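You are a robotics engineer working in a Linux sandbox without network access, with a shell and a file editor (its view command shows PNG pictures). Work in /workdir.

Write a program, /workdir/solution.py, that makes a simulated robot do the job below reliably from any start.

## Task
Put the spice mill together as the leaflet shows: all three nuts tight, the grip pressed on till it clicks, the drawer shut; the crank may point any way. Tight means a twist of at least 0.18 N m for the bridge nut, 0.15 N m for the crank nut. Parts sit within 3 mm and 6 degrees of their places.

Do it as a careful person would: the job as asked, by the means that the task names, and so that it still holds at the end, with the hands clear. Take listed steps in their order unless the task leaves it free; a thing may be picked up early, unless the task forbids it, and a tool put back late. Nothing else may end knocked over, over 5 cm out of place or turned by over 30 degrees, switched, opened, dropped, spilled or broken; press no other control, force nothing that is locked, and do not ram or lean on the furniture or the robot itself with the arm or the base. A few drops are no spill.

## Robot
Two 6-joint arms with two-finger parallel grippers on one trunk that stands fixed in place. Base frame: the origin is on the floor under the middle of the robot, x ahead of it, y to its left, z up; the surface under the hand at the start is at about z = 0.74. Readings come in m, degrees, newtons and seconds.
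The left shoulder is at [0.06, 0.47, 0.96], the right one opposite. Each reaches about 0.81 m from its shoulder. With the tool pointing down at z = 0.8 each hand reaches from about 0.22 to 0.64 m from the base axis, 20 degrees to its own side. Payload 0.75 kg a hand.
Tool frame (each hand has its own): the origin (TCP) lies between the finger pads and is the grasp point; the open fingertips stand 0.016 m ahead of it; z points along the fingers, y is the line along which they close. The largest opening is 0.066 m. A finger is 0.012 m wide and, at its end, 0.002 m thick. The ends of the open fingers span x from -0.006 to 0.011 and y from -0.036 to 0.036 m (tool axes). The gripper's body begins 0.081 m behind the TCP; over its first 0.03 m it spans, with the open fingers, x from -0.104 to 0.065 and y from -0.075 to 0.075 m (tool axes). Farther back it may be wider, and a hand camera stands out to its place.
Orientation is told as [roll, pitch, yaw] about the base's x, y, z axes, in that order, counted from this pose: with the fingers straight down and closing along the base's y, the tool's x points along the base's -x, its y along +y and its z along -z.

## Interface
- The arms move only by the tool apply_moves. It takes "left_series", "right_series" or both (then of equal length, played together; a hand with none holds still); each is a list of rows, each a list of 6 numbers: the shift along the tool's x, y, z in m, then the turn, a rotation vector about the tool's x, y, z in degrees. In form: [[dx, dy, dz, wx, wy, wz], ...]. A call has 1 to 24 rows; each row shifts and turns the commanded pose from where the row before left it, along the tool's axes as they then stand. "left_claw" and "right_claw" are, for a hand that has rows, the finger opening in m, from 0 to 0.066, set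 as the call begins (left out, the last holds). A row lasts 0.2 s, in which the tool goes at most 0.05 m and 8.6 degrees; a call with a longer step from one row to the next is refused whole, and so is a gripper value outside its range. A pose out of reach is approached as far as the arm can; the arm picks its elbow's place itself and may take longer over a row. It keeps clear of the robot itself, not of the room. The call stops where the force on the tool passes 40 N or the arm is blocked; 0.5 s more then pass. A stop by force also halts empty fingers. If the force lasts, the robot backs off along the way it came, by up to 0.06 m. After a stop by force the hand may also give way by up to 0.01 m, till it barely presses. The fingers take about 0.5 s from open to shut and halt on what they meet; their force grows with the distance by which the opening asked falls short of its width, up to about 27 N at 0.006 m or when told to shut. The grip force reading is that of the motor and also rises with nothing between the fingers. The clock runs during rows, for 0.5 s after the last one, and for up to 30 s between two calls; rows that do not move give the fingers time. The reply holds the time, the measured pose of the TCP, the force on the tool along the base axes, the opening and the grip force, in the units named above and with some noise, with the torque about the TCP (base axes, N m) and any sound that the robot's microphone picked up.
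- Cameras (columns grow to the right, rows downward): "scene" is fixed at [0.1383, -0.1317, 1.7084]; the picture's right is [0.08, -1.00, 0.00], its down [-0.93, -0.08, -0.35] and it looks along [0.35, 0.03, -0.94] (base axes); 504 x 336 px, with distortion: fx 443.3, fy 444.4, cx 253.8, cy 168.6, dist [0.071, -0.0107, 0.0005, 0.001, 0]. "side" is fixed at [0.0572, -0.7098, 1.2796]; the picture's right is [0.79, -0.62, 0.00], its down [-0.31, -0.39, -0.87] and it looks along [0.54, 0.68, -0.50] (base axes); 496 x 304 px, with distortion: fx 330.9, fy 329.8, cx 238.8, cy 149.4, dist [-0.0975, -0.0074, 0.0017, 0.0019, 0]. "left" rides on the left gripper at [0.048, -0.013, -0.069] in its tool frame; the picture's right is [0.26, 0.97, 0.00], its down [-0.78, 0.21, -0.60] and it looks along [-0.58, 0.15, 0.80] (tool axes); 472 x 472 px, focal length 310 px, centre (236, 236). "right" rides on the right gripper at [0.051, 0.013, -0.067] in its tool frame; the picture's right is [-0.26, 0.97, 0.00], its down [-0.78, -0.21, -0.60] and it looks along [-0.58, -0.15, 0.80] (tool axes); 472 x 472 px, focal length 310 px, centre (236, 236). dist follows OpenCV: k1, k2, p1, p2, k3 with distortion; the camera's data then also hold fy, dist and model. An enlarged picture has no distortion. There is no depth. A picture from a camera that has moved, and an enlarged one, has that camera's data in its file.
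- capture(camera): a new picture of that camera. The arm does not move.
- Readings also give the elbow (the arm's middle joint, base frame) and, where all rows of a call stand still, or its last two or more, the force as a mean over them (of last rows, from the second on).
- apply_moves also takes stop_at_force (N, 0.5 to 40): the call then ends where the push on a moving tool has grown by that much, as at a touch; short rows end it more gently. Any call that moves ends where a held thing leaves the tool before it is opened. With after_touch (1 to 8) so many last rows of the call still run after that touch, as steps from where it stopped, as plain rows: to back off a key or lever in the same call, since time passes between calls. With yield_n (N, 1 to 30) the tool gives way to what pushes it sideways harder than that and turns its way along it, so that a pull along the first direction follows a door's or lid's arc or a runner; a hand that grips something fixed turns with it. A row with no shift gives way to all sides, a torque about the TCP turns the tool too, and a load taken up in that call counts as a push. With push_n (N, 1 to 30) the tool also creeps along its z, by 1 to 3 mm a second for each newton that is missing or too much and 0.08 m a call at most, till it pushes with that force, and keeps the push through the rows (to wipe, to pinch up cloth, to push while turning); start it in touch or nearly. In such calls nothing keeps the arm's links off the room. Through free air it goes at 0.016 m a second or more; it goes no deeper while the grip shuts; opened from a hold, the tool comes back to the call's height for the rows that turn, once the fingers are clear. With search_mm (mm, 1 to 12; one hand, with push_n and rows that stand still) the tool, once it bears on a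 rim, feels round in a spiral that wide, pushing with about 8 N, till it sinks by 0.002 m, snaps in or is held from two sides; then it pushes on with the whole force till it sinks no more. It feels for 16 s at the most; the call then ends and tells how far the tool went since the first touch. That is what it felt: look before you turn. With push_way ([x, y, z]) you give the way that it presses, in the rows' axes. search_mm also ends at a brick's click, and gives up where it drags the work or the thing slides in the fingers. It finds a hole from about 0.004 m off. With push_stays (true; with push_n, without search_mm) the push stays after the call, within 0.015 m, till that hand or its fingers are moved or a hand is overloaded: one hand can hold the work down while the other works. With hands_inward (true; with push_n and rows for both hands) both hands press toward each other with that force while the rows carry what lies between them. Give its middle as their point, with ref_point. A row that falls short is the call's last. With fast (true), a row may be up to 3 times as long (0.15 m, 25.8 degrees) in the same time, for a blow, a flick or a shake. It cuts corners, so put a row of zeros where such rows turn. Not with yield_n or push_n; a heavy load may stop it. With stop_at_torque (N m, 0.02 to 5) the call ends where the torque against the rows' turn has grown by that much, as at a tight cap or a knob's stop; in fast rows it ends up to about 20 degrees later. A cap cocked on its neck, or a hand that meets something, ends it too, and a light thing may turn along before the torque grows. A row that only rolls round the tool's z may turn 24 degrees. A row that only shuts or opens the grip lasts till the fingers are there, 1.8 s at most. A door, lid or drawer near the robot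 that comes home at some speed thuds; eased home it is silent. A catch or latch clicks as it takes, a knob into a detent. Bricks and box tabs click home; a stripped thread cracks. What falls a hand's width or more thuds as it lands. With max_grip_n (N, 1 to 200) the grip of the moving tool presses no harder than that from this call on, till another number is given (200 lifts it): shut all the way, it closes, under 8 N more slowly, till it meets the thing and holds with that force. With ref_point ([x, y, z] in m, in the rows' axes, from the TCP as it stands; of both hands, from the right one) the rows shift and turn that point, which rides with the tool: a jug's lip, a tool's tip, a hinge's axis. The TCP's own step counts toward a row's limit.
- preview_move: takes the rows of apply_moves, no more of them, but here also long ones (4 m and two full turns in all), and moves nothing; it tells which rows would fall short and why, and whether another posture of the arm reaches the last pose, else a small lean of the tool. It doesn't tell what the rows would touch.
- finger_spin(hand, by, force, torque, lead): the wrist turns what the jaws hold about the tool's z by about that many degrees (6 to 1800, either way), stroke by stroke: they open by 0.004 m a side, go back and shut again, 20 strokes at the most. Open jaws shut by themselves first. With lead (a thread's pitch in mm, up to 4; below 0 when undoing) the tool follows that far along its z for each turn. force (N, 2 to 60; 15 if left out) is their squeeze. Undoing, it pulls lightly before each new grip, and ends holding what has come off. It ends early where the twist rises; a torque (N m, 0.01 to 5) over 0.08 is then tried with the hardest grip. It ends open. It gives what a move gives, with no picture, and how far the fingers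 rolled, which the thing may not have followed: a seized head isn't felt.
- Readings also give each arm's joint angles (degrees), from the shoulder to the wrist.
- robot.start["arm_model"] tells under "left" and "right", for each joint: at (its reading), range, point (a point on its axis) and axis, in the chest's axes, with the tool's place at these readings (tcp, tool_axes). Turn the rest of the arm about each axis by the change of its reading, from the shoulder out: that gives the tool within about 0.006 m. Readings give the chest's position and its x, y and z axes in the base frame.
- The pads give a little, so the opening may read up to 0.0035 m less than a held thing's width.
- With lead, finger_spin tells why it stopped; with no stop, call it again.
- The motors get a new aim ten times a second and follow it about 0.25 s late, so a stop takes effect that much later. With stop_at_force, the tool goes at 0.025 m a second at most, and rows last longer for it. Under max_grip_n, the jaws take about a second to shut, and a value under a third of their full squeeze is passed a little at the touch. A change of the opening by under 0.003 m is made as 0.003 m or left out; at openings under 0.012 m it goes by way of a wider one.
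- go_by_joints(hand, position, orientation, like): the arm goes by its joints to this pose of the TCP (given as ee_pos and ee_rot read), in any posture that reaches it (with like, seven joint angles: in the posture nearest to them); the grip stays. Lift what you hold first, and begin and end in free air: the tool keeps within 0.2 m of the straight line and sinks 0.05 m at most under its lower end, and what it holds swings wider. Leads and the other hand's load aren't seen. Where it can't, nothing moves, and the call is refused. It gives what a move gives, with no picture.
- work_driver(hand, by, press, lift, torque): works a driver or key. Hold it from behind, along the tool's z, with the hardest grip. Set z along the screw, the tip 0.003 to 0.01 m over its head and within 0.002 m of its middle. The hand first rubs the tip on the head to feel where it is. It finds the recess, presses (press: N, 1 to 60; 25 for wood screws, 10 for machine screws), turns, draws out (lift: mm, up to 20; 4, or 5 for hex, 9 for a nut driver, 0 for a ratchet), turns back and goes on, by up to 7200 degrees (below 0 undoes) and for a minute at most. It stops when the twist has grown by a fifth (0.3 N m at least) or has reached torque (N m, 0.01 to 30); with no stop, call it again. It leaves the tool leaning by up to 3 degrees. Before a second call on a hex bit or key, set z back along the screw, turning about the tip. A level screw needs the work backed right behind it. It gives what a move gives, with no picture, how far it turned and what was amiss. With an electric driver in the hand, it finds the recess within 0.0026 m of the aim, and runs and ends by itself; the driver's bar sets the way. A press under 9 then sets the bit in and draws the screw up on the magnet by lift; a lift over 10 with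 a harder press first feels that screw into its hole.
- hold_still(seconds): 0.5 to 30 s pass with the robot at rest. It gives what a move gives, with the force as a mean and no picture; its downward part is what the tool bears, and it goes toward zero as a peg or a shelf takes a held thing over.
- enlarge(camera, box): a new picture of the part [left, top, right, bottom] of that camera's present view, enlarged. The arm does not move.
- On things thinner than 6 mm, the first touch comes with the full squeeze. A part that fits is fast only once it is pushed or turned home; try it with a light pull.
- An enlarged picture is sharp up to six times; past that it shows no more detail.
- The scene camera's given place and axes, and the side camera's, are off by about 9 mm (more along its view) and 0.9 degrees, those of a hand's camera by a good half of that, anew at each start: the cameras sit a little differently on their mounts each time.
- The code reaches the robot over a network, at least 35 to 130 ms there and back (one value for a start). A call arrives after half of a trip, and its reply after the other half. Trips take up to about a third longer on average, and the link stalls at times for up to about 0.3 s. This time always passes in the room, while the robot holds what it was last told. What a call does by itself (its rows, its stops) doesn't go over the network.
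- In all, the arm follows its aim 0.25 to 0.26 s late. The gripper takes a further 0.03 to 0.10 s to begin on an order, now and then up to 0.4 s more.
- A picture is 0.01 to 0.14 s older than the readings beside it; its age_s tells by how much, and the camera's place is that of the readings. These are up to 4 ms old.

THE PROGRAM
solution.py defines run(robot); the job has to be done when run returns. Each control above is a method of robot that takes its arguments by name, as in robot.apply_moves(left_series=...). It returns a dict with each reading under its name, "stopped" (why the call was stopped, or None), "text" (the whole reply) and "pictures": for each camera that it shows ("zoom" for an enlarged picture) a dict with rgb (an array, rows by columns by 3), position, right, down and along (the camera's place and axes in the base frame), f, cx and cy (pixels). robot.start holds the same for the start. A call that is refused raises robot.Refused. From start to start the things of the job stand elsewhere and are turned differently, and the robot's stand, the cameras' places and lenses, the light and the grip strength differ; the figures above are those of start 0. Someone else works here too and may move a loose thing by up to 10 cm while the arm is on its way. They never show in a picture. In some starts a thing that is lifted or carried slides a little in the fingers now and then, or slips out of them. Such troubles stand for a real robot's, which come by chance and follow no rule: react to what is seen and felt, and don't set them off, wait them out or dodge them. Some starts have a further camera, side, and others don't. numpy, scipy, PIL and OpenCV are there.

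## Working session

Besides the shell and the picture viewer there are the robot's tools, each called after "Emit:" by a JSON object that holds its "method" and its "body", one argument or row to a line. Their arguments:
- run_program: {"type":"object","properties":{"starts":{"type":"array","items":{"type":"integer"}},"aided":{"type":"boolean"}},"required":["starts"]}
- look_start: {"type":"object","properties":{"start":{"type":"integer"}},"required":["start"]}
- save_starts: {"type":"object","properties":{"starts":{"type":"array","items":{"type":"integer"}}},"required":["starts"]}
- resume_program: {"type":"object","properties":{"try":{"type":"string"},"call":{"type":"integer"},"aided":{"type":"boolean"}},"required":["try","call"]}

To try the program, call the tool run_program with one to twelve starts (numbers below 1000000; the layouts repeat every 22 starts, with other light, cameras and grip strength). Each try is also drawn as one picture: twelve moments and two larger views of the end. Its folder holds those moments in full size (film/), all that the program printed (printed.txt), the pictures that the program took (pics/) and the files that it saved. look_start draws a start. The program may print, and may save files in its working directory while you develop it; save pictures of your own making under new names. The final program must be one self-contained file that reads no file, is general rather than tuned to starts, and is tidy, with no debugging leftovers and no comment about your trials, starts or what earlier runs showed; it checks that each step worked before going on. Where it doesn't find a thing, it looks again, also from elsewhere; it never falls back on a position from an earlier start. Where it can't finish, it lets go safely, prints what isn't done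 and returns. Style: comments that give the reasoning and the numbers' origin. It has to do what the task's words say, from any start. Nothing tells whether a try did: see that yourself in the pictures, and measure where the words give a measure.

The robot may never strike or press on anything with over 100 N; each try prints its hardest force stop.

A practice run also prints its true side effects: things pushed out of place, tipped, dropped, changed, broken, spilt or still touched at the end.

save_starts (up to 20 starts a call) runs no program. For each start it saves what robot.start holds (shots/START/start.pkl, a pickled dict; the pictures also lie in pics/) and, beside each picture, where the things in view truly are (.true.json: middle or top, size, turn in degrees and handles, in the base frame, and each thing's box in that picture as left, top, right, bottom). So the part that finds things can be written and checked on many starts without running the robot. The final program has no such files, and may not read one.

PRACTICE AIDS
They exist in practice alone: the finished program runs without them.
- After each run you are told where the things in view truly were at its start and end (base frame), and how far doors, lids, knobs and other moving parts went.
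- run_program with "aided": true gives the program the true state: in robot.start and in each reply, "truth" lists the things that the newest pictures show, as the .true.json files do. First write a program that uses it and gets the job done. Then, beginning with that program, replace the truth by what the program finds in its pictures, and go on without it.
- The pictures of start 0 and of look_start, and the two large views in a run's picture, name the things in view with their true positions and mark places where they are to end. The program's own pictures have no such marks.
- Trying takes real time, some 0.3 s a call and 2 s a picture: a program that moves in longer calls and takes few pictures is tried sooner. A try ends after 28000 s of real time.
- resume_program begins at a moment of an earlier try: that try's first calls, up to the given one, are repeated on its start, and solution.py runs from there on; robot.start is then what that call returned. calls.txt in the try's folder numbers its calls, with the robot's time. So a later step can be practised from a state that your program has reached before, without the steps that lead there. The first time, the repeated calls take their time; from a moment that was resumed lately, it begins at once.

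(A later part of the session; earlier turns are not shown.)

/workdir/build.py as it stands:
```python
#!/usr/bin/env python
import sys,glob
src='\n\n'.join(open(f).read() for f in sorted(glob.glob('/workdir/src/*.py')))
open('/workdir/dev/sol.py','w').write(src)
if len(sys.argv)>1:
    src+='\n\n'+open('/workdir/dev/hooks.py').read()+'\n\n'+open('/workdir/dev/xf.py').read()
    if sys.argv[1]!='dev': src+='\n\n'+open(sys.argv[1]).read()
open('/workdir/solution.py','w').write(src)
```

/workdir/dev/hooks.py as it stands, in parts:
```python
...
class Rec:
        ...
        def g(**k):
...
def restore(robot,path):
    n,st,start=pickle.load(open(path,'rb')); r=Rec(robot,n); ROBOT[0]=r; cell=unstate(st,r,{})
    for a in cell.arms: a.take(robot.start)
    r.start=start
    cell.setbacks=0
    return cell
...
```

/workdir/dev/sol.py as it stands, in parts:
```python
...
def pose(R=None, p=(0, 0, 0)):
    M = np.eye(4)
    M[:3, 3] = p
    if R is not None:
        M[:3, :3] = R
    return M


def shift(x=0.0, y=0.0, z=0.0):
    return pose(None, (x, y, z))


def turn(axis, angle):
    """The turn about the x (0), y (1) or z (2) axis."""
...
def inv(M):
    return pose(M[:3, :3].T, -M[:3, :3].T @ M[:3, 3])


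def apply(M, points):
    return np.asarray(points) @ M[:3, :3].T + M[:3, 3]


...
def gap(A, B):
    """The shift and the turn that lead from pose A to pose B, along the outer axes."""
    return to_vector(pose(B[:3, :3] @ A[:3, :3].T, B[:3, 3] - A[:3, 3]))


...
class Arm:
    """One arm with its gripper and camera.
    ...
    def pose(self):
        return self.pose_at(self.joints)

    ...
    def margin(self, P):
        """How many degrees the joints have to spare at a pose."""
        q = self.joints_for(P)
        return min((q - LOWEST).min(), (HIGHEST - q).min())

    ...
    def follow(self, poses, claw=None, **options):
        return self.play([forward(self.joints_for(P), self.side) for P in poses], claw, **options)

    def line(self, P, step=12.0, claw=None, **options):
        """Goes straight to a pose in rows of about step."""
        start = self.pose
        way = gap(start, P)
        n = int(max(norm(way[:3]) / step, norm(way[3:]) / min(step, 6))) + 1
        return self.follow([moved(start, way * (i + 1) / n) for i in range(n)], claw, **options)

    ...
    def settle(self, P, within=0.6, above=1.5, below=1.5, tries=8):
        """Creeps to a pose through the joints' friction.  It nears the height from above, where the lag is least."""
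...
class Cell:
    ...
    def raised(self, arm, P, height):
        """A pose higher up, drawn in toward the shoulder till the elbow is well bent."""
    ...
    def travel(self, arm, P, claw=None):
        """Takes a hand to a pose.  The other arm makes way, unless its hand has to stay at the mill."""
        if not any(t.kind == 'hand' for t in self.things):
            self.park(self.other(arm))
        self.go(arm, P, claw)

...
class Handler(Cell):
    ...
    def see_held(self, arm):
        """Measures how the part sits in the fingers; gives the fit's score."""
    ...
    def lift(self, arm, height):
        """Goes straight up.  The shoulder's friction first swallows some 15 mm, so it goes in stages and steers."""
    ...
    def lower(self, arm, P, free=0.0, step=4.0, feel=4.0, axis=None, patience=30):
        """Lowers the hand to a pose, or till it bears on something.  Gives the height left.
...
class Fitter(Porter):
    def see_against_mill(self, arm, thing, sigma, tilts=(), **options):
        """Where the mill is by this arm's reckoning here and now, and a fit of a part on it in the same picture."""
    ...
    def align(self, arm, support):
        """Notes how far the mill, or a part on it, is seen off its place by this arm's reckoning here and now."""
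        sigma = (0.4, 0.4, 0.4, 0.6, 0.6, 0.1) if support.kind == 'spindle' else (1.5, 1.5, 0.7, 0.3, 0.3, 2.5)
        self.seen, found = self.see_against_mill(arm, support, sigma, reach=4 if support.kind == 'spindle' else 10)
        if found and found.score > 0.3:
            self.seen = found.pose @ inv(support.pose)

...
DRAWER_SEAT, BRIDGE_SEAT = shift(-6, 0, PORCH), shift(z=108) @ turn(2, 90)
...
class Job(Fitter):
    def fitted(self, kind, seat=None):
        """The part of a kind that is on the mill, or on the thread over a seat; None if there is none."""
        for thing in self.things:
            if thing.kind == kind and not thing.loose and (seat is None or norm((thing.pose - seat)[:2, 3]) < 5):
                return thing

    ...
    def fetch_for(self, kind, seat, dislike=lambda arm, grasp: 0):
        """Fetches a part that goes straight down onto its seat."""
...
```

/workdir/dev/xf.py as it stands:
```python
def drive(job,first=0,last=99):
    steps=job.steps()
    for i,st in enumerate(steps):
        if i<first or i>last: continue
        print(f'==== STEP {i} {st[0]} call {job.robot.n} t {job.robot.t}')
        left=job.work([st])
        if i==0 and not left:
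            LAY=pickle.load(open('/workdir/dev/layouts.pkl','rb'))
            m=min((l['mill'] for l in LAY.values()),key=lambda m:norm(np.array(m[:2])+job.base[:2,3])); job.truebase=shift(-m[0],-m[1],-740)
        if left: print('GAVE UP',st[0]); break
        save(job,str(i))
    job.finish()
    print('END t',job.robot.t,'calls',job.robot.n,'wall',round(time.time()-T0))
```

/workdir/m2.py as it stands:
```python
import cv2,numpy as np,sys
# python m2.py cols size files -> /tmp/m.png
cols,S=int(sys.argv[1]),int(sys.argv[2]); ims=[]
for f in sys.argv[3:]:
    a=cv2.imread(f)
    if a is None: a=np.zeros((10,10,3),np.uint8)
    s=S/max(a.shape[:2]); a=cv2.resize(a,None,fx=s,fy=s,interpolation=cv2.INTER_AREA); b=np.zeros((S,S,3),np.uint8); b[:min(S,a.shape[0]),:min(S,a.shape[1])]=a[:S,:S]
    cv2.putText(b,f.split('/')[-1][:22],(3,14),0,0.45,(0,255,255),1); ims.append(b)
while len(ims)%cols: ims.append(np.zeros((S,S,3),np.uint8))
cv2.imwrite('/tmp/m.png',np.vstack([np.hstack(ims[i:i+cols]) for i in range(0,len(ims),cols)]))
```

```bash
cd /workdir; ls runs/045_start32/ | head -50; python m2.py 3 520 runs/045_start32/s0*_sw.jpg runs/045_start32/d0453_spindle.jpg runs/045_start32/d0466_bridge.jpg
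```

```text
calls.txt
ck_b.pkl
d0407_bridge.jpg
d0409_bridge.jpg
d0419_bridge.jpg
d0427_mill.jpg
d0428_bridge.jpg
d0437_mill.jpg
d0438_bridge.jpg
d0453_mill.jpg
d0453_spindle.jpg
d0455_mill.jpg
d0455_spindle.jpg
d0458_mill.jpg
d0458_spindle.jpg
d0461_mill.jpg
d0461_spindle.jpg
d0464_mill.jpg
d0464_spindle.jpg
d0466_bridge.jpg
film
film.png
moves.txt
pics
printed.txt
s0456_sw.jpg
s0459_sw.jpg
s0462_sw.jpg
s0465_sw.jpg
solution.py
v0407_bridge.pkl
v0409_bridge.pkl
v0419_bridge.pkl
v0427_mill.pkl
v0428_bridge.pkl
v0437_mill.pkl
v0438_bridge.pkl
v0453_mill.pkl
v0453_spindle.pkl
v0455_mill.pkl
v0455_spindle.pkl
v0458_mill.pkl
v0458_spindle.pkl
v0461_mill.pkl
v0461_spindle.pkl
v0464_mill.pkl
v0464_spindle.pkl
v0466_bridge.pkl
```

View /tmp/m.png

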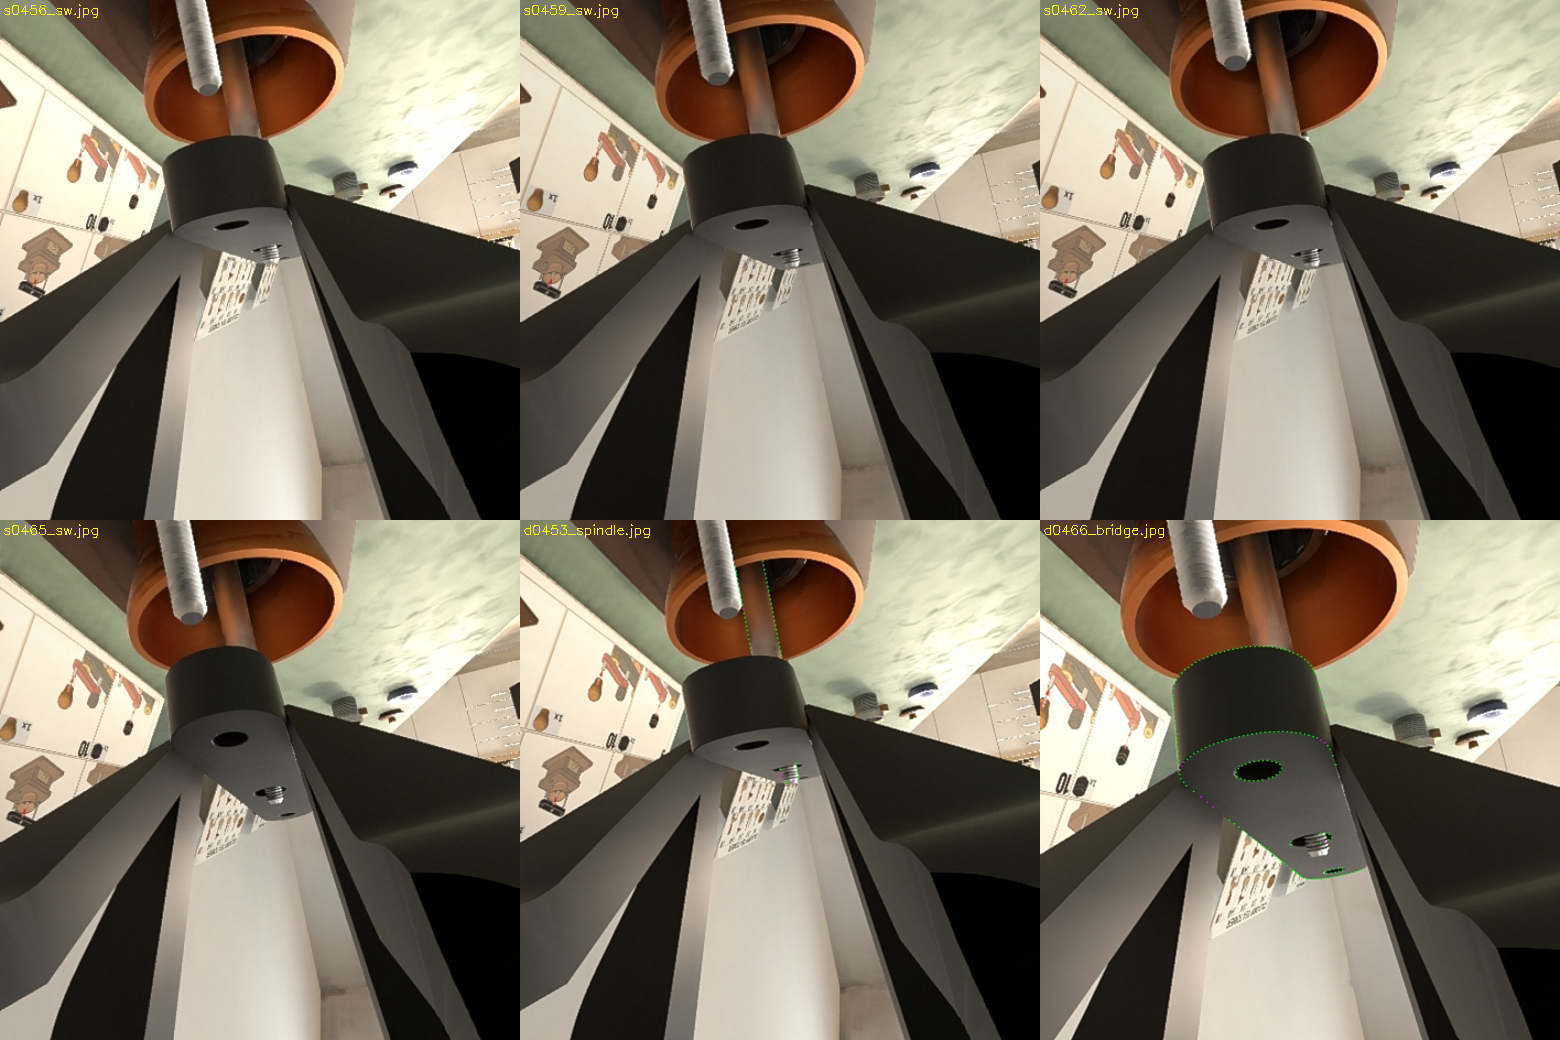

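```bash
cd /workdir; cat > dev/x62.py <<'EOF'
def run(robot):
    job=restore(robot,'/workdir/runs/043_start32/ck_5.pkl')
    job.area=(job.area[0]-30,*job.area[1:])
    hold=job.fetch_for('bridge',BRIDGE_SEAT,lambda arm,g: 5*(g.pose[0,3]<-30))
    arm=hold.arm; thing=arm.held[0]; job.seen=np.eye(4)
    def tool(h): return job.seen@shift(z=h)@hold.pose@inv(arm.held[1])
    def height(): return (arm.pose@arm.held[1]-job.seen@hold.pose)[2,3]
    def off(): return gap(job.seen@hold.pose,arm.pose@arm.held[1])
    def lean_of():
        mill,f=job.see_against_mill(arm,job.fitted('spindle'),(0.5,0.5,0.3,0.6,0.6,0.1),reach=4)
        M=inv(mill)@f.pose; print('LEAN',round(f.score,2),apply(M,(0,0,86)))
    job.travel(arm,job.raised(arm,tool(61),22)); arm.line(tool(71),6)
    job.lower(arm,tool(64.5),step=10); job.align(arm,job.mill); job.see_held(arm); lean_of()
    job.lower(arm,tool(59.5),step=3,feel=0); arm.settle(tool(58),0.5,3,np.inf,6)
    print('LEFT',job.lower(arm,tool(47),8,3,0))
    leant=Arm.leant
    for k in range(24):
        Arm.leant=leant if k%2 else (lambda s,P:P)
        n0=job.robot.n
        if k:
            job.lift(arm,48-height()); arm.line(arm.leant(shift(z=max(height(),42))@tool(0)),5)
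        h0=height()
        job.align(arm,job.mill); job.see_held(arm); lean_of()
        if arm.margin(tool(31))<-7: print('TURNED'); break
        job.lower(arm,tool(40),step=3,feel=0)
        h1=height()
        if h1>35: arm.settle(tool(38.5),0.5,3,np.inf,6)
        o=off()
        left=job.lower(arm,tool(31),3,3,0)
        o2=off(); job.see_held(arm)
        print('TRIAL',k,'leant' if k%2 else 'plain','IN' if height()<33.5 else 'stuck',f'h0 {h0:.1f} h1 {h1:.1f}',o[:3],o2[:3],off(),job.robot.n-n0)
EOF
./build.py dev/x62.py
```

```text
(no output)
```

Emit:
{"method": "resume_program", "body": {
  "try": "043_start32",
  "call": 402,
  "aided": true
}}

```text
start 32: the program ran to its end; ended at 613 s after 58 calls; force stops 0; side effects: mill bridge is still touched; picture: runs/046_start32/film.png
truly, at the start (base frame, m): spice drawer middle [0.431, 0.15, 0.756], turned -125.0 degrees; burr spindle middle [0.638, 0.092, 0.805], turned -93.0 degrees; ring burr middle [0.434, -0.039, 0.753], turned 84.0 degrees; copper hopper middle [0.475, 0.329, 0.757], turned 111.0 degrees; mill bridge middle [0.662, -0.231, 0.747], turned -94.0 degrees; mill crank middle [0.452, -0.285, 0.752], turned 149.0 degrees; bridge nut middle [0.347, -0.055, 0.748], turned 14.0 degrees; bridge nut middle [0.542, -0.204, 0.748], turned 7.0 degrees; crank nut middle [0.492, -0.13, 0.749], turned -53.0 degrees; crank grip middle [0.337, -0.237, 0.752], turned 150.0 degrees; spindle block middle [0.638, 0.092, 0.749], turned -93.0 degrees
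truly, at the end (base frame, m): spice drawer middle [0.571, -0.021, 0.764], turned -90.0 degrees; burr spindle middle [0.587, -0.02, 0.845], turned -64.0 degrees; ring burr middle [0.586, -0.02, 0.811], turned 34.0 degrees; copper hopper middle [0.585, -0.02, 0.831], turned -29.0 degrees; mill bridge middle [0.586, -0.018, 0.92], turned -92.0 degrees; mill crank middle [0.452, -0.285, 0.752], turned 149.0 degrees; bridge nut middle [0.347, -0.055, 0.748], turned 14.0 degrees; bridge nut middle [0.542, -0.204, 0.748], turned 7.0 degrees; crank nut middle [0.492, -0.13, 0.749], turned -53.0 degrees; crank grip middle [0.337, -0.237, 0.752], turned 150.0 degrees; spindle block middle [0.634, 0.092, 0.749], turned -93.0 degrees; leaflet middle [0.818, 0.055, 0.873], turned -94.0 degrees; drip dish middle [0.387, 0.54, 0.748], turned -90.0 degrees; steel infuser middle [0.497, 0.51, 0.763], turned -90.0 degrees; tank lid middle [0.372, 0.72, 0.753], turned -90.0 degrees; small oak shelf middle [0.489, 0.66, 0.747], turned -90.0 degrees
19 -0.4  -0.21  0.07 -0.19  0.  ]
before [-0.38  0.16  0.12  0.12  0.24  0.04]
width 23.5 [ 0.02 -0.13 -0.88  0.08  0.05  0.12]
   see 422 bridge 0.91 n153 d [-0.35 -0.33 -0.57 -0.01  0.09  0.49]
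   see 422 bridge 0.91 n153 d [-0.35 -0.33 -0.57 -0.01  0.09  0.48]
    sink [ 0.29 -0.08  0.5  -0.3   0.24  0.28] 0 [-5.4 -2.2 -1.7]
   see 427 mill 0.95 n47 d [-0.34 -0.3  -0.22 -0.   -0.3   0.15]
   see 428 bridge 0.94 n154 d [-0.02  0.13 -0.07 -0.02 -0.11 -0.02]
   see 428 bridge 0.93 n154 d [-0.02  0.13 -0.07 -0.02 -0.11 -0.02]
   see 429 mill 0.95 n48 d [-0.37 -0.29 -0.23 -0.01 -0.36  0.12]
   see 429 spindle 0.94 n55 d [-0.09 -0.07  0.06 -0.12 -0.23  0.  ]
LEAN 0.94 [ -0.43   0.11 144.06]
    sink [-0.91  0.43  2.52 -0.32  0.28  0.55] 0 [ 1.5  0.6 -0.2]
    sink [ 0.72  1.5   0.71 -0.21  0.25  0.32] 0 [-0.8 -0.6 -0.3]
LEFT -8.618682536624306
   see 438 mill 0.95 n99 d [-0.68 -1.    0.62 -0.22 -0.01 -0.2 ]
   see 439 bridge 0.89 n151 d [-0.   -0.05 -0.02 -0.04 -0.02 -0.  ]
   see 439 bridge 0.88 n151 d [ 0.02 -0.05 -0.03 -0.05 -0.01 -0.02]
   see 440 mill 0.94 n97 d [-0.62 -0.76  0.57 -0.16  0.07 -0.14]
   see 440 spindle 0.90 n30 d [-0.08 -0.03  0.03 -0.01 -0.05  0.  ]
LEAN 0.9 [ -0.15  -0.02 144.03]
    sink [-0.91  0.34  7.6  -0.29 -0.12 -0.13] 2.8 [-0.5 -0.7 -2.6]
    sink [ 0.57  2.   21.59  0.4  -1.05  0.41] 19.8 [-5.3 -2.8 -1.1]
    sink [ 0.67  2.   21.4   0.39 -1.18  0.47] 22.6 [-0.4 -0.9  0.5]
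    sink [-0.04  1.65 15.03  0.23 -0.71  0.44] 0 [-2.2 -1.1 -0.3]
    sink [-1.26  0.96 11.18 -0.01 -0.12  0.32] 0 [0.8 1.6 0.3]
    sink [-0.93  0.28 10.38  0.02  0.13  0.02] 2.2 [-2.6 -1.6 -1.1]
    sink [-0.05  0.21  9.5   0.01 -0.01 -0.11] 4.3 [-2.2 -0.7 -0.3]
    sink [-0.24  0.02  7.49  0.05  0.31 -0.23] 0 [-1.2 -0.8  0.5]
    sink [ 1.15  0.61  4.37  0.24  0.15 -0.34] 0 [2.3 0.1 2.6]
    sink [ 0.88 -1.24 -2.43  0.38  0.4  -0.43] 0 [ 0.6 -0.3  4. ]
   see 454 bridge 0.93 n164 d [-0.05  0.76  7.19  9.54 -0.29  0.12]
   see 454 bridge 0.93 n164 d [-0.06  0.76  7.2   9.54 -0.3   0.13]
TRIAL 0 plain stuck h0 38.2 h1 38.3 [-0.27  0.13 38.61] [ 1.1  -1.   28.88] [ 1.94  0.33 36.69 10.02 -0.02 -0.41] 17
   see 458 mill 0.77 n106 d [ 3.09  1.6   5.74  0.29 -0.44  0.04]
   see 459 bridge 0.94 n164 d [0.01 0.1  0.06 0.13 0.   0.01]
   see 459 bridge 0.94 n164 d [0.01 0.1  0.06 0.13 0.   0.01]
   see 460 mill 0.97 n78 d [ 0.55  0.42  0.77  0.01 -0.    0.15]
   see 460 spindle 0.80 n41 d [ 0.01 -0.04 -0.    0.02  0.04  0.  ]
LEAN 0.8 [  0.08  -0.08 144.  ]
TURNED
```

```bash
cd /workdir; grep -E "TRIAL|LEAN|TURNED|PLAN|Error|Trouble" runs/046_start32/printed.txt | cut -c1-220
```

```text
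PLAN bridge right 1.5 6.3 [-46.36   0.    18.36] 45 [  0.    0.  109.5   0.    0.   90. ]
LEAN 0.94 [ -0.43   0.11 144.06]
LEAN 0.9 [ -0.15  -0.02 144.03]
TRIAL 0 plain stuck h0 38.2 h1 38.3 [-0.27  0.13 38.61] [ 1.1  -1.   28.88] [ 1.94  0.33 36.69 10.02 -0.02 -0.41] 17
LEAN 0.8 [  0.08  -0.08 144.  ]
TURNED
```

```bash
cd /workdir; cat dev/jt.py; python dev/jt.py 046_start32 425 458
```

```text
from sol import *
import re,sys
np.set_printoptions(precision=2,suppress=True,linewidth=220,formatter={'float':lambda v:f'{v:6.2f}'})
run,a,b=sys.argv[1],int(sys.argv[2]),int(sys.argv[3])
last={}
for l in open(f'/workdir/runs/{run}/moves.txt'):
    m=re.match(r'(\d+) \S+ apply (.) (\d+) \[(.*?)\] (\{.*?\}) -> (\[.*?\]) (\[.*?\]) F (\[.*?\])',l)
    if not m: continue
    side={'l':'left','r':'right'}[m[2]]
    M=pose(Rotation.from_euler('xyz',eval(m[7]),degrees=True).as_matrix()@np.diag([-1,1,-1]),np.array(eval(m[6]))*1e3)
    q=inverse(M,side); n=int(m[1])
    if side in last and a<=n<=b:
        row=np.array(m[4].split(),float); dq=inverse(last[side]@from_vector(row),side)-inverse(last[side],side)
        print(n,m[2],f'{m[3]:>2s}','cmd',dq[:5],'got',(q-inverse(last[side],side))[:5],'q23',q[1:3],f'dz {M[2,3]-last[side][2,3]:5.1f} cmd {(last[side]@from_vector(row))[2,3]-last[side][2,3]:5.1f}','F',m[8])
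    last[side]=M
425 r  8 cmd [  0.77  15.63 -25.69  -2.15   7.47] got [  0.50  15.67 -26.68  -2.39   8.08] q23 [ 58.30  28.02] dz -14.7 cmd -19.5 F [-4.5, -1.8, -0.3]
426 r  3 cmd [  0.28   0.75   0.34   0.22  -0.33] got [  0.28   0.81   0.37   0.16  -0.33] q23 [ 59.11  28.38] dz -10.9 cmd  -9.9 F [-5.4, -2.2, -1.7]
430 r  3 cmd [ -0.08   0.08   0.46   0.36  -0.08] got [  0.03   0.00   0.55   0.22  -0.15] q23 [ 59.12  28.94] dz  -2.9 cmd  -2.8 F [1.5, 0.6, -0.2]
431 r  3 cmd [ -0.08   0.18   0.23   0.13  -0.45] got [  0.03   0.76  -1.10  -0.04   0.03] q23 [ 59.88  27.84] dz  -1.8 cmd  -2.8 F [-0.8, -0.6, -0.3]
432 r  1 cmd [ -0.13  -0.34   0.67   0.15  -0.04] got [ -0.02   0.30   1.31   0.07  -0.36] q23 [ 60.18  29.15] dz -11.3 cmd   0.0 F [4.5, 1.1, -0.4]
433 r  1 cmd [ -0.12  -0.42   1.10   0.49  -1.03] got [  0.01   0.16   1.48   0.50  -1.20] q23 [ 60.35  30.62] dz  -9.1 cmd  -0.3 F [7.2, 3.4, -2.0]
434 r  1 cmd [ -0.13  -0.32   0.81   0.26  -0.81] got [ -0.17  -0.05   0.28   0.15  -0.64] q23 [ 60.30  30.90] dz  -0.4 cmd  -0.3 F [6.2, 3.4, -2.3]
435 r  1 cmd [  0.03  -0.41   0.88   0.21  -0.37] got [ -0.02  -0.27   0.81   0.14  -0.41] q23 [ 60.03  31.71] dz  -1.5 cmd  -0.1 F [7.4, 2.7, -2.0]
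436 r  1 cmd [  0.07  -0.36   0.77   0.16  -0.46] got [ -0.01  -0.36   0.75   0.25  -0.41] q23 [ 59.67  32.46] dz   0.2 cmd  -0.1 F [6.7, 2.8, -1.5]
437 r  1 cmd [  0.08  -0.22   0.43   0.01  -0.29] got [  0.03  -0.54   1.02   0.11  -0.42] q23 [ 59.14  33.48] dz   0.2 cmd  -0.0 F [6.5, 3.0, -1.7]
441 r  1 cmd [  0.11  -1.11   2.06  -0.09  -1.03] got [ -0.02  -1.40   2.80   0.57  -1.28] q23 [ 57.74  36.28] dz   0.3 cmd   0.0 F [6.6, 2.0, -1.8]
442 r  1 cmd [  0.14   0.14  -0.43  -0.46  -0.23] got [  0.05  -0.12  -0.36  -0.28  -0.31] q23 [ 57.62  35.92] dz   3.2 cmd   0.2 F [6.4, 2.5, -2.4]
443 r  1 cmd [  0.10   0.15  -0.49  -0.36   0.44] got [  0.18  -0.05   0.32  -0.47  -0.16] q23 [ 57.57  36.24] dz  -2.5 cmd   0.2 F [4.4, 2.7, -2.0]
444 r  3 cmd [ -0.11   0.46  -0.22   0.37   0.04] got [  0.07  -0.09   0.17  -0.09  -0.07] q23 [ 57.48  36.41] dz  -0.2 cmd  -2.9 F [-0.5, -0.7, -2.6]
445 r  2 cmd [  0.00   0.20   0.13   0.03  -0.10] got [ -0.03  -0.11  -2.14   0.04   1.21] q23 [ 57.37  34.27] dz  14.2 cmd  -3.0 F [-5.3, -2.8, -1.1]
446 r  2 cmd [  0.01   0.19   0.14   0.03  -0.10] got [  0.00  -0.02   0.07  -0.01  -0.08] q23 [ 57.35  34.34] dz  -0.2 cmd  -3.0 F [-0.4, -0.9, 0.5]
447 r  2 cmd [  0.01   0.20   0.13   0.03  -0.10] got [ -0.01   0.28   0.60   0.16  -0.30] q23 [ 57.63  34.93] dz  -6.4 cmd  -3.0 F [-2.2, -1.1, -0.3]
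448 r  3 cmd [ -0.15   0.21   0.06  -0.02   0.18] got [ -0.01   0.05   0.52   0.00  -0.02] q23 [ 57.68  35.45] dz  -3.9 cmd  -3.0 F [0.8, 1.6, 0.3]
449 r  3 cmd [ -0.11   0.18   0.21   0.07  -0.37] got [ -0.08  -0.04   0.25   0.09  -0.15] q23 [ 57.64  35.71] dz  -0.8 cmd  -3.0 F [-2.6, -1.6, -1.1]
450 r  2 cmd [  0.01   0.19   0.14   0.03  -0.11] got [ -0.01   0.10  -0.02  -0.05  -0.23] q23 [ 57.73  35.68] dz  -0.9 cmd  -3.0 F [-2.2, -0.7, -0.3]
451 r  2 cmd [  0.01   0.20   0.14   0.03  -0.10] got [ -0.04   0.13   0.15   0.16  -0.06] q23 [ 57.86  35.83] dz  -2.0 cmd  -3.0 F [-1.2, -0.8, 0.5]
452 r  3 cmd [ -0.00   0.07   0.43   0.12  -0.43] got [ -0.02   0.43  -0.16   0.22  -0.42] q23 [ 58.29  35.67] dz  -3.1 cmd  -3.0 F [2.3, 0.1, 2.6]
453 r  3 cmd [  0.02  -0.18   0.84   0.03  -0.30] got [ -0.20  -0.10   1.56   0.64  -0.85] q23 [ 58.20  37.24] dz  -6.8 cmd  -3.1 F [0.6, -0.3, 4.0]
455 r  4 cmd [  0.01  -0.53  -1.66  -0.65   1.54] got [  0.02   0.01  -1.42  -1.39   1.81] q23 [ 58.21  35.81] dz   4.5 cmd  14.1 F [-1.2, -0.5, -2.7]
456 r  4 cmd [  0.02  -0.56  -1.03   0.53   0.09] got [  0.00  -0.15  -2.23   0.10   1.01] q23 [ 58.05  33.58] dz  15.5 cmd  14.2 F [1.4, 0.2, -1.0]
457 r  2 cmd [  2.57   6.01 -17.13 -11.65   9.88] got [  2.76   3.82 -13.74 -11.08   8.05] q23 [ 61.87  19.84] dz  11.9 cmd   5.0 F [-3.3, -1.5, -1.0]
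```

```bash
cd /workdir; cat > dev/x63.py <<'EOF'
def run(robot):
    job=restore(robot,'/workdir/runs/043_start32/ck_5.pkl')
    job.area=(job.area[0]-30,*job.area[1:])
    hold=job.fetch_for('bridge',BRIDGE_SEAT,lambda arm,g: 50*(g.pose[0,3]<-30))
    arm=hold.arm; thing=arm.held[0]; job.seen=np.eye(4)
    YAW=turn(2,-28)
    def tool(h): return job.seen@shift(z=h)@YAW@hold.pose@inv(arm.held[1])
    def height(): return (arm.pose@arm.held[1]-job.seen@hold.pose)[2,3]
    def off(): return gap(job.seen@YAW@hold.pose,arm.pose@arm.held[1])
    job.travel(arm,job.raised(arm,tool(61),22)); arm.line(tool(71),6)
    job.lower(arm,tool(64.5),step=10); job.align(arm,job.mill); job.see_held(arm)
    job.lower(arm,tool(59.5),step=3,feel=0); arm.settle(tool(58),0.5,3,np.inf,6)
    print('LEFT',job.lower(arm,tool(47),8,3,0),arm.joints)
    Arm.leant=lambda s,P:P
    for k in range(16):
        n0=job.robot.n
        if k:
            job.lift(arm,48-height()); arm.line(arm.leant(shift(z=max(height(),42))@tool(0)),5)
        h0=height()
        job.align(arm,job.mill); job.see_held(arm)
        if k%2: job.seen=shift(*apply(turn(2,137*k),(1.5,0,0)))@job.seen
        job.lower(arm,tool(40),step=3,feel=0)
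        h1=height()
        if h1>35: arm.settle(tool(38.5),0.5,3,np.inf,6)
        o=off()
        left=job.lower(arm,tool(31),3,3,0)
        o2=off(); job.see_held(arm)
        print('TRIAL',k,'IN' if height()<33.5 else 'stuck',f'h0 {h0:.1f} h1 {h1:.1f}',o[:3],o2[:3],off(),job.robot.n-n0)
        for j in range(3):
            if height()<33.5: break
            start=arm.pose; ax=shift(*(start@arm.held[1])[:3,3])
            arm.follow([ax@turn(2,a)@inv(ax)@start for a in 12*np.sin(np.arange(1,25)*np.pi/6)],stop_at_force=18)
            job.see_held(arm)
            print('  TWIST',j,'IN' if height()<33.5 else 'stuck',off(),arm.force,gap(start,arm.pose)[2])
            if height()>33.5:
                job.lower(arm,tool(31),3,3,0); job.see_held(arm)
                print('  AFTER',j,'IN' if height()<33.5 else 'stuck',off(),arm.force)
EOF
./build.py dev/x63.py
```

```text
(no output)
```

Emit:
{"method": "resume_program", "body": {
  "try": "043_start32",
  "call": 402,
  "aided": true
}}

```text
start 32: the program ran to its end; ended at 1357 s after 625 calls; force stops 0; side effects: mill bridge is still touched; picture: runs/047_start32/film.png
truly, at the start (base frame, m): spice drawer middle [0.431, 0.15, 0.756], turned -125.0 degrees; burr spindle middle [0.638, 0.092, 0.805], turned -93.0 degrees; ring burr middle [0.434, -0.039, 0.753], turned 84.0 degrees; copper hopper middle [0.475, 0.329, 0.757], turned 111.0 degrees; mill bridge middle [0.662, -0.231, 0.747], turned -94.0 degrees; mill crank middle [0.452, -0.285, 0.752], turned 149.0 degrees; bridge nut middle [0.347, -0.055, 0.748], turned 14.0 degrees; bridge nut middle [0.542, -0.204, 0.748], turned 7.0 degrees; crank nut middle [0.492, -0.13, 0.749], turned -53.0 degrees; crank grip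 middle [0.337, -0.237, 0.752], turned 150.0 degrees; spindle block middle [0.638, 0.092, 0.749], turned -93.0 degrees
truly, at the end (base frame, m): spice drawer middle [0.571, -0.021, 0.764], turned -90.0 degrees; burr spindle middle [0.586, -0.021, 0.846], turned -65.0 degrees; ring burr middle [0.587, -0.02, 0.811], turned 34.0 degrees; copper hopper middle [0.586, -0.02, 0.831], turned -30.0 degrees; mill bridge middle [0.585, -0.022, 0.875], turned -118.0 degrees; mill crank middle [0.452, -0.285, 0.752], turned 149.0 degrees; bridge nut middle [0.347, -0.055, 0.748], turned 14.0 degrees; bridge nut middle [0.542, -0.204, 0.748], turned 7.0 degrees; crank nut middle [0.492, -0.13, 0.749], turned -53.0 degrees; crank grip middle [0.337, -0.237, 0.752], turned 150.0 degrees; spindle block middle [0.634, 0.092, 0.749], turned -93.0 degrees; leaflet middle [0.818, 0.055, 0.873], turned -94.0 degrees; drip dish middle [0.387, 0.54, 0.748], turned -90.0 degrees; steel infuser middle [0.497, 0.51, 0.763], turned -90.0 degrees; tank lid middle [0.372, 0.72, 0.753], turned -90.0 degrees; small oak shelf middle [0.489, 0.66, 0.747], turned -90.0 degrees
 [-0.01  0.01 -0.    0.07  0.16 -0.02]
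  AFTER 1 stuck [ 0.29 -0.05 36.66  0.26 -0.19 -0.51] [-1.1 -0.7  8.4]
   see 997 bridge 0.75 n197 d [-0.02 -0.06 -0.14 -0.16 -0.3  -0.01]
   see 997 bridge 0.76 n197 d [-0.04 -0.06 -0.11 -0.12 -0.26  0.01]
  TWIST 2 stuck [ 0.5  -0.75 36.45 -0.06 -0.53 -0.35] [-2.   0.1  6.6] -0.03604528295113596
   see 998 bridge 0.77 n197 d [-0.02 -0.01  0.01  0.01 -0.    0.01]
   see 998 bridge 0.77 n197 d [-0.02 -0.01  0.01  0.01  0.    0.01]
  AFTER 2 stuck [ 0.5  -0.8  36.47 -0.08 -0.58 -0.27] [-2.   0.1  6.6]
   see 1004 mill 0.86 n32 d [-0.28 -0.17 -0.7  -0.06 -0.09  0.01]
   see 1005 bridge 0.81 n201 d [-0.    0.05  0.03  0.04 -0.04  0.07]
   see 1005 bridge 0.82 n201 d [-0.    0.05  0.03  0.04 -0.04  0.07]
    sink [-0.73  1.43 19.68  0.36  0.17  0.23] 6.3 [ 0.7  0.5 -1.4]
    sink [-0.07  1.   19.46  0.41 -0.09  0.34] 9.1 [ 3.3  2.2 -1.9]
    sink [-0.09 -0.07 18.85  0.16  0.21 -0.05] 11.5 [ 0.7 -0.1 -1.8]
    sink [ 0.29  0.28 19.25  0.18 -0.11  0.08] 14.9 [ 1.4  1.1 -0.7]
    sink [-0.7   0.2  18.54  0.08  0.12  0.21] 17.1 [-1.5 -0.4 -0.2]
    sink [-0.54  0.45 18.63  0.25  0.16  0.07] 20.2 [1.3 0.5 0.2]
    sink [-0.18  0.41 17.75  0.26 -0.    0.05] 22.4 [-0.2  1.4 -0.7]
    sink [-1.4  -0.02 14.16 -0.05  0.46  0.25] 0 [-1.4 -1.1 -0.7]
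    sink [-0.24 -0.26 11.9  -0.11  0.35  0.12] 0 [-0.7 -0.3 -1.4]
    sink [ 1.53  0.1  11.32  0.15 -0.37  0.08] 2.4 [1.  1.  1.1]
    sink [ 1.73  0.47  8.15  0.16 -0.37  0.01] 0 [ 0.6 -0.4  0.5]
    sink [ 0.57 -1.16  3.46 -0.16  0.01 -0.22] 0 [ 0.5 -0.1 -0.1]
    sink [ 0.99 -0.98  1.87 -0.07 -0.05 -0.29] 0 [-0.1 -0.4 -0.4]
    sink [ 0.38  0.14  0.39  0.23  0.23 -0.13] 0 [0.6 0.  0.2]
    sink [-0.5  -0.11  5.18  0.16 -0.09 -0.11] 0 [ 0.8 -0.1  2.4]
    sink [-0.25  0.38  5.19  0.3  -0.26 -0.17] 3.0 [ 0.  -0.6  2.2]
    sink [-0.46  0.45  5.05  0.33 -0.19  0.01] 5.9 [-4.2 -2.8  4.4]
    sink [ 0.45  1.09  5.17  0.48 -0.01 -0.41] 9.0 [-3.2 -2.5  5. ]
    sink [ 1.37  1.99  5.34  0.52 -0.12 -0.3 ] 12.2 [-4.  -2.5  7.6]
   see 1025 bridge 0.76 n197 d [-0.03 -0.02 -0.01  0.03  0.09  0.04]
   see 1025 bridge 0.77 n197 d [-0.02 -0.05 -0.03 -0.01  0.09  0.01]
TRIAL 15 stuck h0 55.8 h1 40.4 [ 0.33  0.21 40.42] [ 1.51  2.15 36.51] [ 2.19  2.37 36.93  0.53 -0.19 -0.44] 27
   see 1027 bridge 0.74 n186 d [-0.02 -0.02  0.14  0.54 -0.52 -0.25]
   see 1027 bridge 0.73 n186 d [-0.01 -0.02  0.14  0.54 -0.51 -0.26]
  TWIST 0 IN [-2.9  -1.16 21.22 -0.3   0.22 -0.24] [-3.2 -1.9 -0.1] -15.296165747071456
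```

```bash
cd /workdir; grep -E "TRIAL|TWIST|AFTER|LEFT|TURNED|PLAN|Error|Trouble" runs/047_start32/printed.txt | cut -c1-220
```

```text
PLAN bridge right 1.4 0.6 [-44.5    0.    19.79] 30 [-190. -125.    0.    0.    0.    0.] right 1.7 2.1 [-21.09   0.    17.54] 52 [  0.    0.  109.5   0.    0.   90. ]
LEFT -0.6832080565253591 [ 31.98  42.41  67.64  52.32  29.18 -60.07]
TRIAL 0 stuck h0 46.2 h1 40.9 [-0.02 -0.17 39.28] [ 0.66  0.36 36.27] [ 1.09  0.62 36.61  0.31  0.16 -0.82] 12
  TWIST 0 stuck [ 1.35  1.05 36.7   0.47 -0.31 -0.75] [-1.8 -1.   4.4] 0.07052910650182298
  AFTER 0 stuck [ 0.54  0.58 36.58  0.05  0.18  0.09] [-2.3 -1.   5.1]
  TWIST 1 stuck [ 0.49  0.24 36.71  0.16  0.25 -0.22] [-2.3 -1.3  5.1] 0.2280307458186428
  AFTER 1 stuck [ 0.52  0.27 36.67  0.12  0.24 -0.16] [-2.3 -1.3  5.1]
  TWIST 2 stuck [ 1.56  0.32 36.56  0.24  0.04 -0.44] [-1.5 -0.8  5.9] -0.08736147369526748
  AFTER 2 stuck [ 1.57  0.27 36.67  0.27 -0.03 -0.3 ] [-1.5 -0.8  5.9]
TRIAL 1 stuck h0 58.1 h1 38.3 [ 1.19 -0.74 36.31] [ 1.19 -0.74 36.31] [ 1.94 -0.66 36.74  0.23  0.36 -1.22] 28
  TWIST 0 stuck [-1.51 -0.19 36.7  -0.31  0.26 -0.81] [-2.8 -1.5  1.2] 0.2312904536006215
  AFTER 0 stuck [ 1.38  2.71 37.24  0.27 -0.39  0.08] [-2.5 -2.5  5.9]
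  TWIST 1 stuck [ 2.85  1.42 37.01  0.39 -0.3  -0.32] [-3.  -3.   4.9] -0.13179810782011714
  AFTER 1 stuck [ 2.87  1.28 36.55  0.37 -0.36 -0.19] [ 1.4 -0.2 10.9]
  TWIST 2 stuck [ 0.9   0.94 36.63 -0.1  -0.04 -0.07] [-1.5 -1.3  5.2] 0.38429372924386485
  AFTER 2 stuck [ 0.88  0.86 36.64 -0.1  -0.05 -0.06] [-1.5 -1.3  5.2]
TRIAL 2 stuck h0 57.8 h1 40.4 [ 0.95 -0.94 37.49] [ 1.25  0.58 36.09] [ 1.94  0.75 36.54  0.33 -0.22 -0.49] 28
  TWIST 0 stuck [ 0.92  0.63 36.96  0.17 -0.29 -0.72] [-3.2 -0.1  2.2] 0.556802292662212
  AFTER 0 stuck [ 1.52  0.78 36.47  0.45 -0.03  0.25] [-3.7 -2.3  5.4]
  TWIST 1 stuck [ 1.26  1.47 36.51  0.49 -0.37 -0.12] [-1.3 -0.8  4.7] 0.05461320708613471
  AFTER 1 stuck [ 1.36  1.39 36.7   0.37 -0.2   0.24] [-0.8  0.5  6.5]
  TWIST 2 stuck [ 0.45  0.09 36.62  0.22 -0.05  0.11] [-1.7  0.   6. ] 0.07743867172891328
  AFTER 2 stuck [ 0.39  0.14 36.63  0.23 -0.04  0.14] [-1.7  0.   6. ]
TRIAL 3 stuck h0 55.0 h1 56.2 [ 1.73  2.37 55.87] [ 1.73  2.37 55.87] [ 2.39  2.22 56.46  0.67 -0.62 -0.69] 22
  TWIST 0 stuck [ 1.66  1.59 56.39  0.45 -0.67 -0.77] [-1.1  0.6 16.1] 0.10796008098222387
  AFTER 0 stuck [ 1.64  1.62 56.37  0.45 -0.76 -0.68] [-1.1  0.6 16.1]
  TWIST 1 stuck [ 2.14  1.29 56.44  0.67 -0.76 -1.01] [-0.9  0.3 15.9] 0.12584959659665174
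  AFTER 1 stuck [ 2.14  1.27 56.46  0.64 -0.83 -0.93] [-0.9  0.3 15.9]
  TWIST 2 stuck [ 2.66  1.14 56.41  0.67 -0.55 -1.14] [-1.1  0.7 15.9] 0.12766371326753756
  AFTER 2 stuck [ 2.86  1.24 56.42  0.66 -0.77 -0.87] [-1.1  0.7 15.9]
TRIAL 4 stuck h0 55.9 h1 56.5 [ 2.61  1.98 55.56] [ 2.61  1.98 55.56] [ 3.35  2.52 56.2   1.13 -0.94  0.07] 5
  TWIST 0 IN [-8.29 -6.7   8.    5.64 -2.52  0.97] [-1.2 -1.  -0.4] -48.99555921732261
TRIAL 5 stuck h0 77.4 h1 40.8 [ 0.22  0.32 39.28] [ 0.96  0.93 36.39] [ 1.72  1.06 37.05  0.43 -0.29 -0.68] 30
  TWIST 0 stuck [ 0.66  2.53 36.47  0.26 -0.54 -0.67] [-2.5 -1.9  5.4] -0.4814414440822077
  AFTER 0 stuck [ 0.59  2.54 36.53  0.21 -0.57 -0.57] [-2.5 -1.9  5.4]
  TWIST 1 stuck [-0.75  2.2  36.71  0.21 -0.49 -0.56] [-1.7 -1.6  4.6] 0.3061051843728251
  AFTER 1 stuck [ 0.09  2.53 36.33  0.45 -0.02  0.21] [-3.9 -2.1  6.3]
  TWIST 2 stuck [ 0.84  2.46 36.56  0.3  -0.2   0.08] [-4.9 -3.1  5.5] 0.3489381436841086
  AFTER 2 stuck [ 0.78  2.51 36.57  0.29 -0.22  0.13] [-4.9 -3.1  5.5]
TRIAL 6 stuck h0 42.3 h1 38.4 [ 0.18 -0.05 38.36] [ 3.06  2.41 35.86] [ 3.77  2.61 36.53  0.44 -0.12 -0.67] 21
  TWIST 0 stuck [ 3.45  2.96 36.22  0.53 -0.14 -0.67] [-4.  -2.9  5.9] -0.26964412259269466
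  AFTER 0 stuck [ 3.42  3.01 36.14  0.57 -0.11 -0.67] [-4.  -2.9  5.9]
  TWIST 1 stuck [ 2.9   2.75 36.01  0.54  0.43 -0.87] [-3.6 -2.3  7. ] 0.07071790084174268
  AFTER 1 stuck [ 2.94  2.7  35.95  0.44  0.21 -0.85] [-3.6 -2.3  7. ]
  TWIST 2 stuck [ 2.77  2.59 35.97  0.42  0.16 -0.87] [-1.6 -0.8  5.6] 0.1096240906856849
  AFTER 2 stuck [ 2.78  2.77 36.17  0.46  0.25 -0.8 ] [-1.6 -0.8  5.6]
TRIAL 7 stuck h0 57.7 h1 40.0 [ 1.16 -1.16 37.26] [ 2.83 -0.16 36.55] [ 3.31  0.1  36.84  0.85 -0.14 -0.94] 30
  TWIST 0 stuck [ 0.71  0.06 36.89  0.46 -0.17 -0.63] [-1.6 -1.5  1.9] 0.24793668744658248
  AFTER 0 stuck [ 1.5   0.76 36.62  0.14 -0.45 -0.04] [-4.4 -2.7  5.4]
  TWIST 1 IN [-2.55 -1.43 23.09 -2.96  1.63  0.36] [-3.6 -1.9 -0.6] -12.516129864747484
TRIAL 8 stuck h0 58.2 h1 39.7 [ 0.15  0.42 37.24] [ 2.21  0.66 36.42] [ 2.99  1.28 37.06  0.48 -0.1  -0.62] 32
  TWIST 0 stuck [ 2.5   1.31 36.51  0.46  0.2  -1.01] [-4.  -1.7  5.5] -0.38424790891886573
  AFTER 0 stuck [ 2.55  1.27 36.5   0.42  0.1  -0.98] [-4.  -1.7  5.5]
  TWIST 1 stuck [ 2.16  1.36 36.39  0.52 -0.37 -1.1 ] [-3.6 -1.3  4.7] -0.125862927577856
  AFTER 1 stuck [ 1.85  1.43 36.51  0.31  0.11 -0.28] [-3.8 -1.1  6.5]
  TWIST 2 stuck [ 1.86  0.91 36.59 -0.04 -0.41 -0.14] [-2.1 -0.7  5.9] 0.22441839191949953
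  AFTER 2 stuck [ 1.82  0.96 36.58 -0.01 -0.37 -0.1 ] [-2.1 -0.7  5.9]
TRIAL 9 stuck h0 56.6 h1 36.0 [-0.05 -0.16 35.99] [ 1.29  0.08 36.33] [ 2.29  0.2  36.78  0.16 -0.38 -0.77] 26
  TWIST 0 stuck [ 2.39 -0.21 36.8   0.13 -0.97 -0.94] [-3.2 -2.2  4.5] 0.05179442351902708
  AFTER 0 stuck [ 2.35 -0.08 36.76 -0.02 -0.12 -0.02] [-2.1 -1.7  6.4]
  TWIST 1 stuck [ 2.15 -0.51 36.37  0.2   0.16  0.01] [-2.6 -0.5  5.8] -0.32365337963426555
  AFTER 1 stuck [ 2.17 -0.54 36.37  0.18  0.09  0.11] [-2.6 -0.5  5.8]
  TWIST 2 stuck [ 1.15 -1.16 36.63  0.09  0.07 -0.18] [-1.5 -0.7  5. ] 0.3812009131730747
  AFTER 2 stuck [ 2.92 -1.01 36.44  0.26  0.23 -0.18] [-3.5 -2.9  7.7]
TRIAL 10 stuck h0 54.0 h1 40.5 [-0.31  0.37 36.24] [ 1.65  0.77 36.32] [ 2.24  1.1  37.04  0.24 -0.61 -0.75] 24
  TWIST 0 stuck [ 0.6  -1.25 36.78  0.02 -0.27 -0.66] [-3.4 -1.   2.2] -0.034007013065263436
  AFTER 0 stuck [ 2.9  -0.12 36.79  0.51  0.17 -0.26] [-2.5 -1.6  8.9]
  TWIST 1 stuck [ 2.09  1.38 36.54  0.51  0.07 -0.25] [-4.2 -2.5  6.9] -0.13627466605109362
  AFTER 1 stuck [ 2.03  1.44 36.53  0.33 -0.22 -0.11] [-4.2 -2.5  6.9]
  TWIST 2 stuck [ 1.76  1.41 36.6   0.31 -0.37 -0.35] [-2.4 -1.7  5.7] 0.15395245627266263
  AFTER 2 stuck [ 1.81  1.43 36.61  0.2  -0.56 -0.29] [-2.4 -1.7  5.7]
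TRIAL 11 stuck h0 57.1 h1 37.8 [ 0.14 -0.27 36.19] [ 2.16  1.27 36.74] [ 2.86  1.16 37.07  1.07 -0.44 -0.23] 28
  TWIST 0 stuck [ 2.14  0.21 36.76  0.35 -0.53 -0.45] [-3.6 -2.   4.5] 0.03643168175190681
  AFTER 0 stuck [ 1.6   0.18 36.5   0.65 -0.18 -0.14] [-2.1 -1.1  6.5]
  TWIST 1 stuck [ 1.64  0.36 36.56  0.41 -0.02 -0.44] [-3.4 -2.   5.9] 0.25358778858731057
  AFTER 1 stuck [ 1.6   0.4  36.56  0.37 -0.08 -0.41] [-3.4 -2.   5.9]
  TWIST 2 stuck [ 1.27  0.36 36.6   0.48 -0.22 -0.32] [-2.1 -1.   6.2] 0.08139313457508024
  AFTER 2 stuck [ 1.37  0.32 36.55  0.31 -0.48 -0.31] [-2.1 -1.   6.2]
TRIAL 12 stuck h0 56.2 h1 41.0 [-0.45 -0.16 41.05] [ 2.16  2.26 36.41] [ 3.07  2.03 37.05  1.25 -0.24 -0.79] 25
  TWIST 0 stuck [ 1.97  1.18 36.77  0.71 -0.56 -0.85] [-2.5 -1.9  3.1] -0.05117330389199992
  AFTER 0 stuck [ 1.56  1.23 36.44  0.49 -0.08 -0.05] [-3.5 -1.9  5.4]
  TWIST 1 stuck [ 1.63  1.28 36.56  0.31 -0.88 -0.16] [-1.3 -0.7  5.1] 0.1552705828817409
  AFTER 1 stuck [ 1.26  1.22 36.72  0.37 -0.81  0.07] [-1.3 -0.7  5.1]
  TWIST 2 stuck [ 1.48  0.89 36.69  0.18 -0.6   0.14] [-1.9 -0.1  5.6] 0.17282506763444871
  AFTER 2 stuck [ 1.45  0.83 36.69  0.24 -0.48  0.16] [-1.9 -0.1  5.6]
TRIAL 13 stuck h0 59.0 h1 39.0 [-0.4   0.01 36.64] [ 3.32  3.09 36.68] [ 3.96  3.41 37.24  0.8  -0.69 -0.31] 30
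  TWIST 0 stuck [ 3.73  3.75 37.07  0.69 -0.68 -0.75] [-3.8 -3.   7.8] -0.019505325573277332
  AFTER 0 stuck [ 3.65  3.82 37.09  0.93 -0.26 -0.69] [-3.8 -3.   7.8]
  TWIST 1 stuck [ 3.24  3.16 36.88  0.91 -0.06 -0.75] [-3.9 -2.2  7.1] -0.0601499085147168
  AFTER 1 stuck [ 3.18  3.19 36.91  0.94 -0.03 -0.73] [-3.9 -2.2  7.1]
  TWIST 2 stuck [ 3.03  3.12 36.83  0.91 -0.03 -0.7 ] [-4.3 -1.7  6.8] 0.06940045832274677
  AFTER 2 stuck [ 3.05  3.14 36.86  0.91 -0.02 -0.67] [-4.3 -1.7  6.8]
TRIAL 14 stuck h0 56.2 h1 37.7 [ 0.62  0.17 36.01] [ 1.19  0.51 36.1 ] [ 1.62  0.78 36.64  0.16 -0.41 -0.2 ] 33
  TWIST 0 stuck [-0.71 -0.22 36.84  0.16 -0.05 -0.63] [-1.1  0.1  6.8] 0.3750673259517612
  AFTER 0 stuck [-0.68 -0.2  36.77 -0.05 -0.42 -0.56] [-1.1  0.1  6.8]
  TWIST 1 stuck [ 0.31 -0.05 36.63  0.24 -0.23 -0.62] [-1.1 -0.7  8.4] -0.07298711479890585
  AFTER 1 stuck [ 0.29 -0.05 36.66  0.26 -0.19 -0.51] [-1.1 -0.7  8.4]
  TWIST 2 stuck [ 0.5  -0.75 36.45 -0.06 -0.53 -0.35] [-2.   0.1  6.6] -0.03604528295113596
  AFTER 2 stuck [ 0.5  -0.8  36.47 -0.08 -0.58 -0.27] [-2.   0.1  6.6]
TRIAL 15 stuck h0 55.8 h1 40.4 [ 0.33  0.21 40.42] [ 1.51  2.15 36.51] [ 2.19  2.37 36.93  0.53 -0.19 -0.44] 27
  TWIST 0 IN [-2.9  -1.16 21.22 -0.3   0.22 -0.24] [-3.2 -1.9 -0.1] -15.296165747071456
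```

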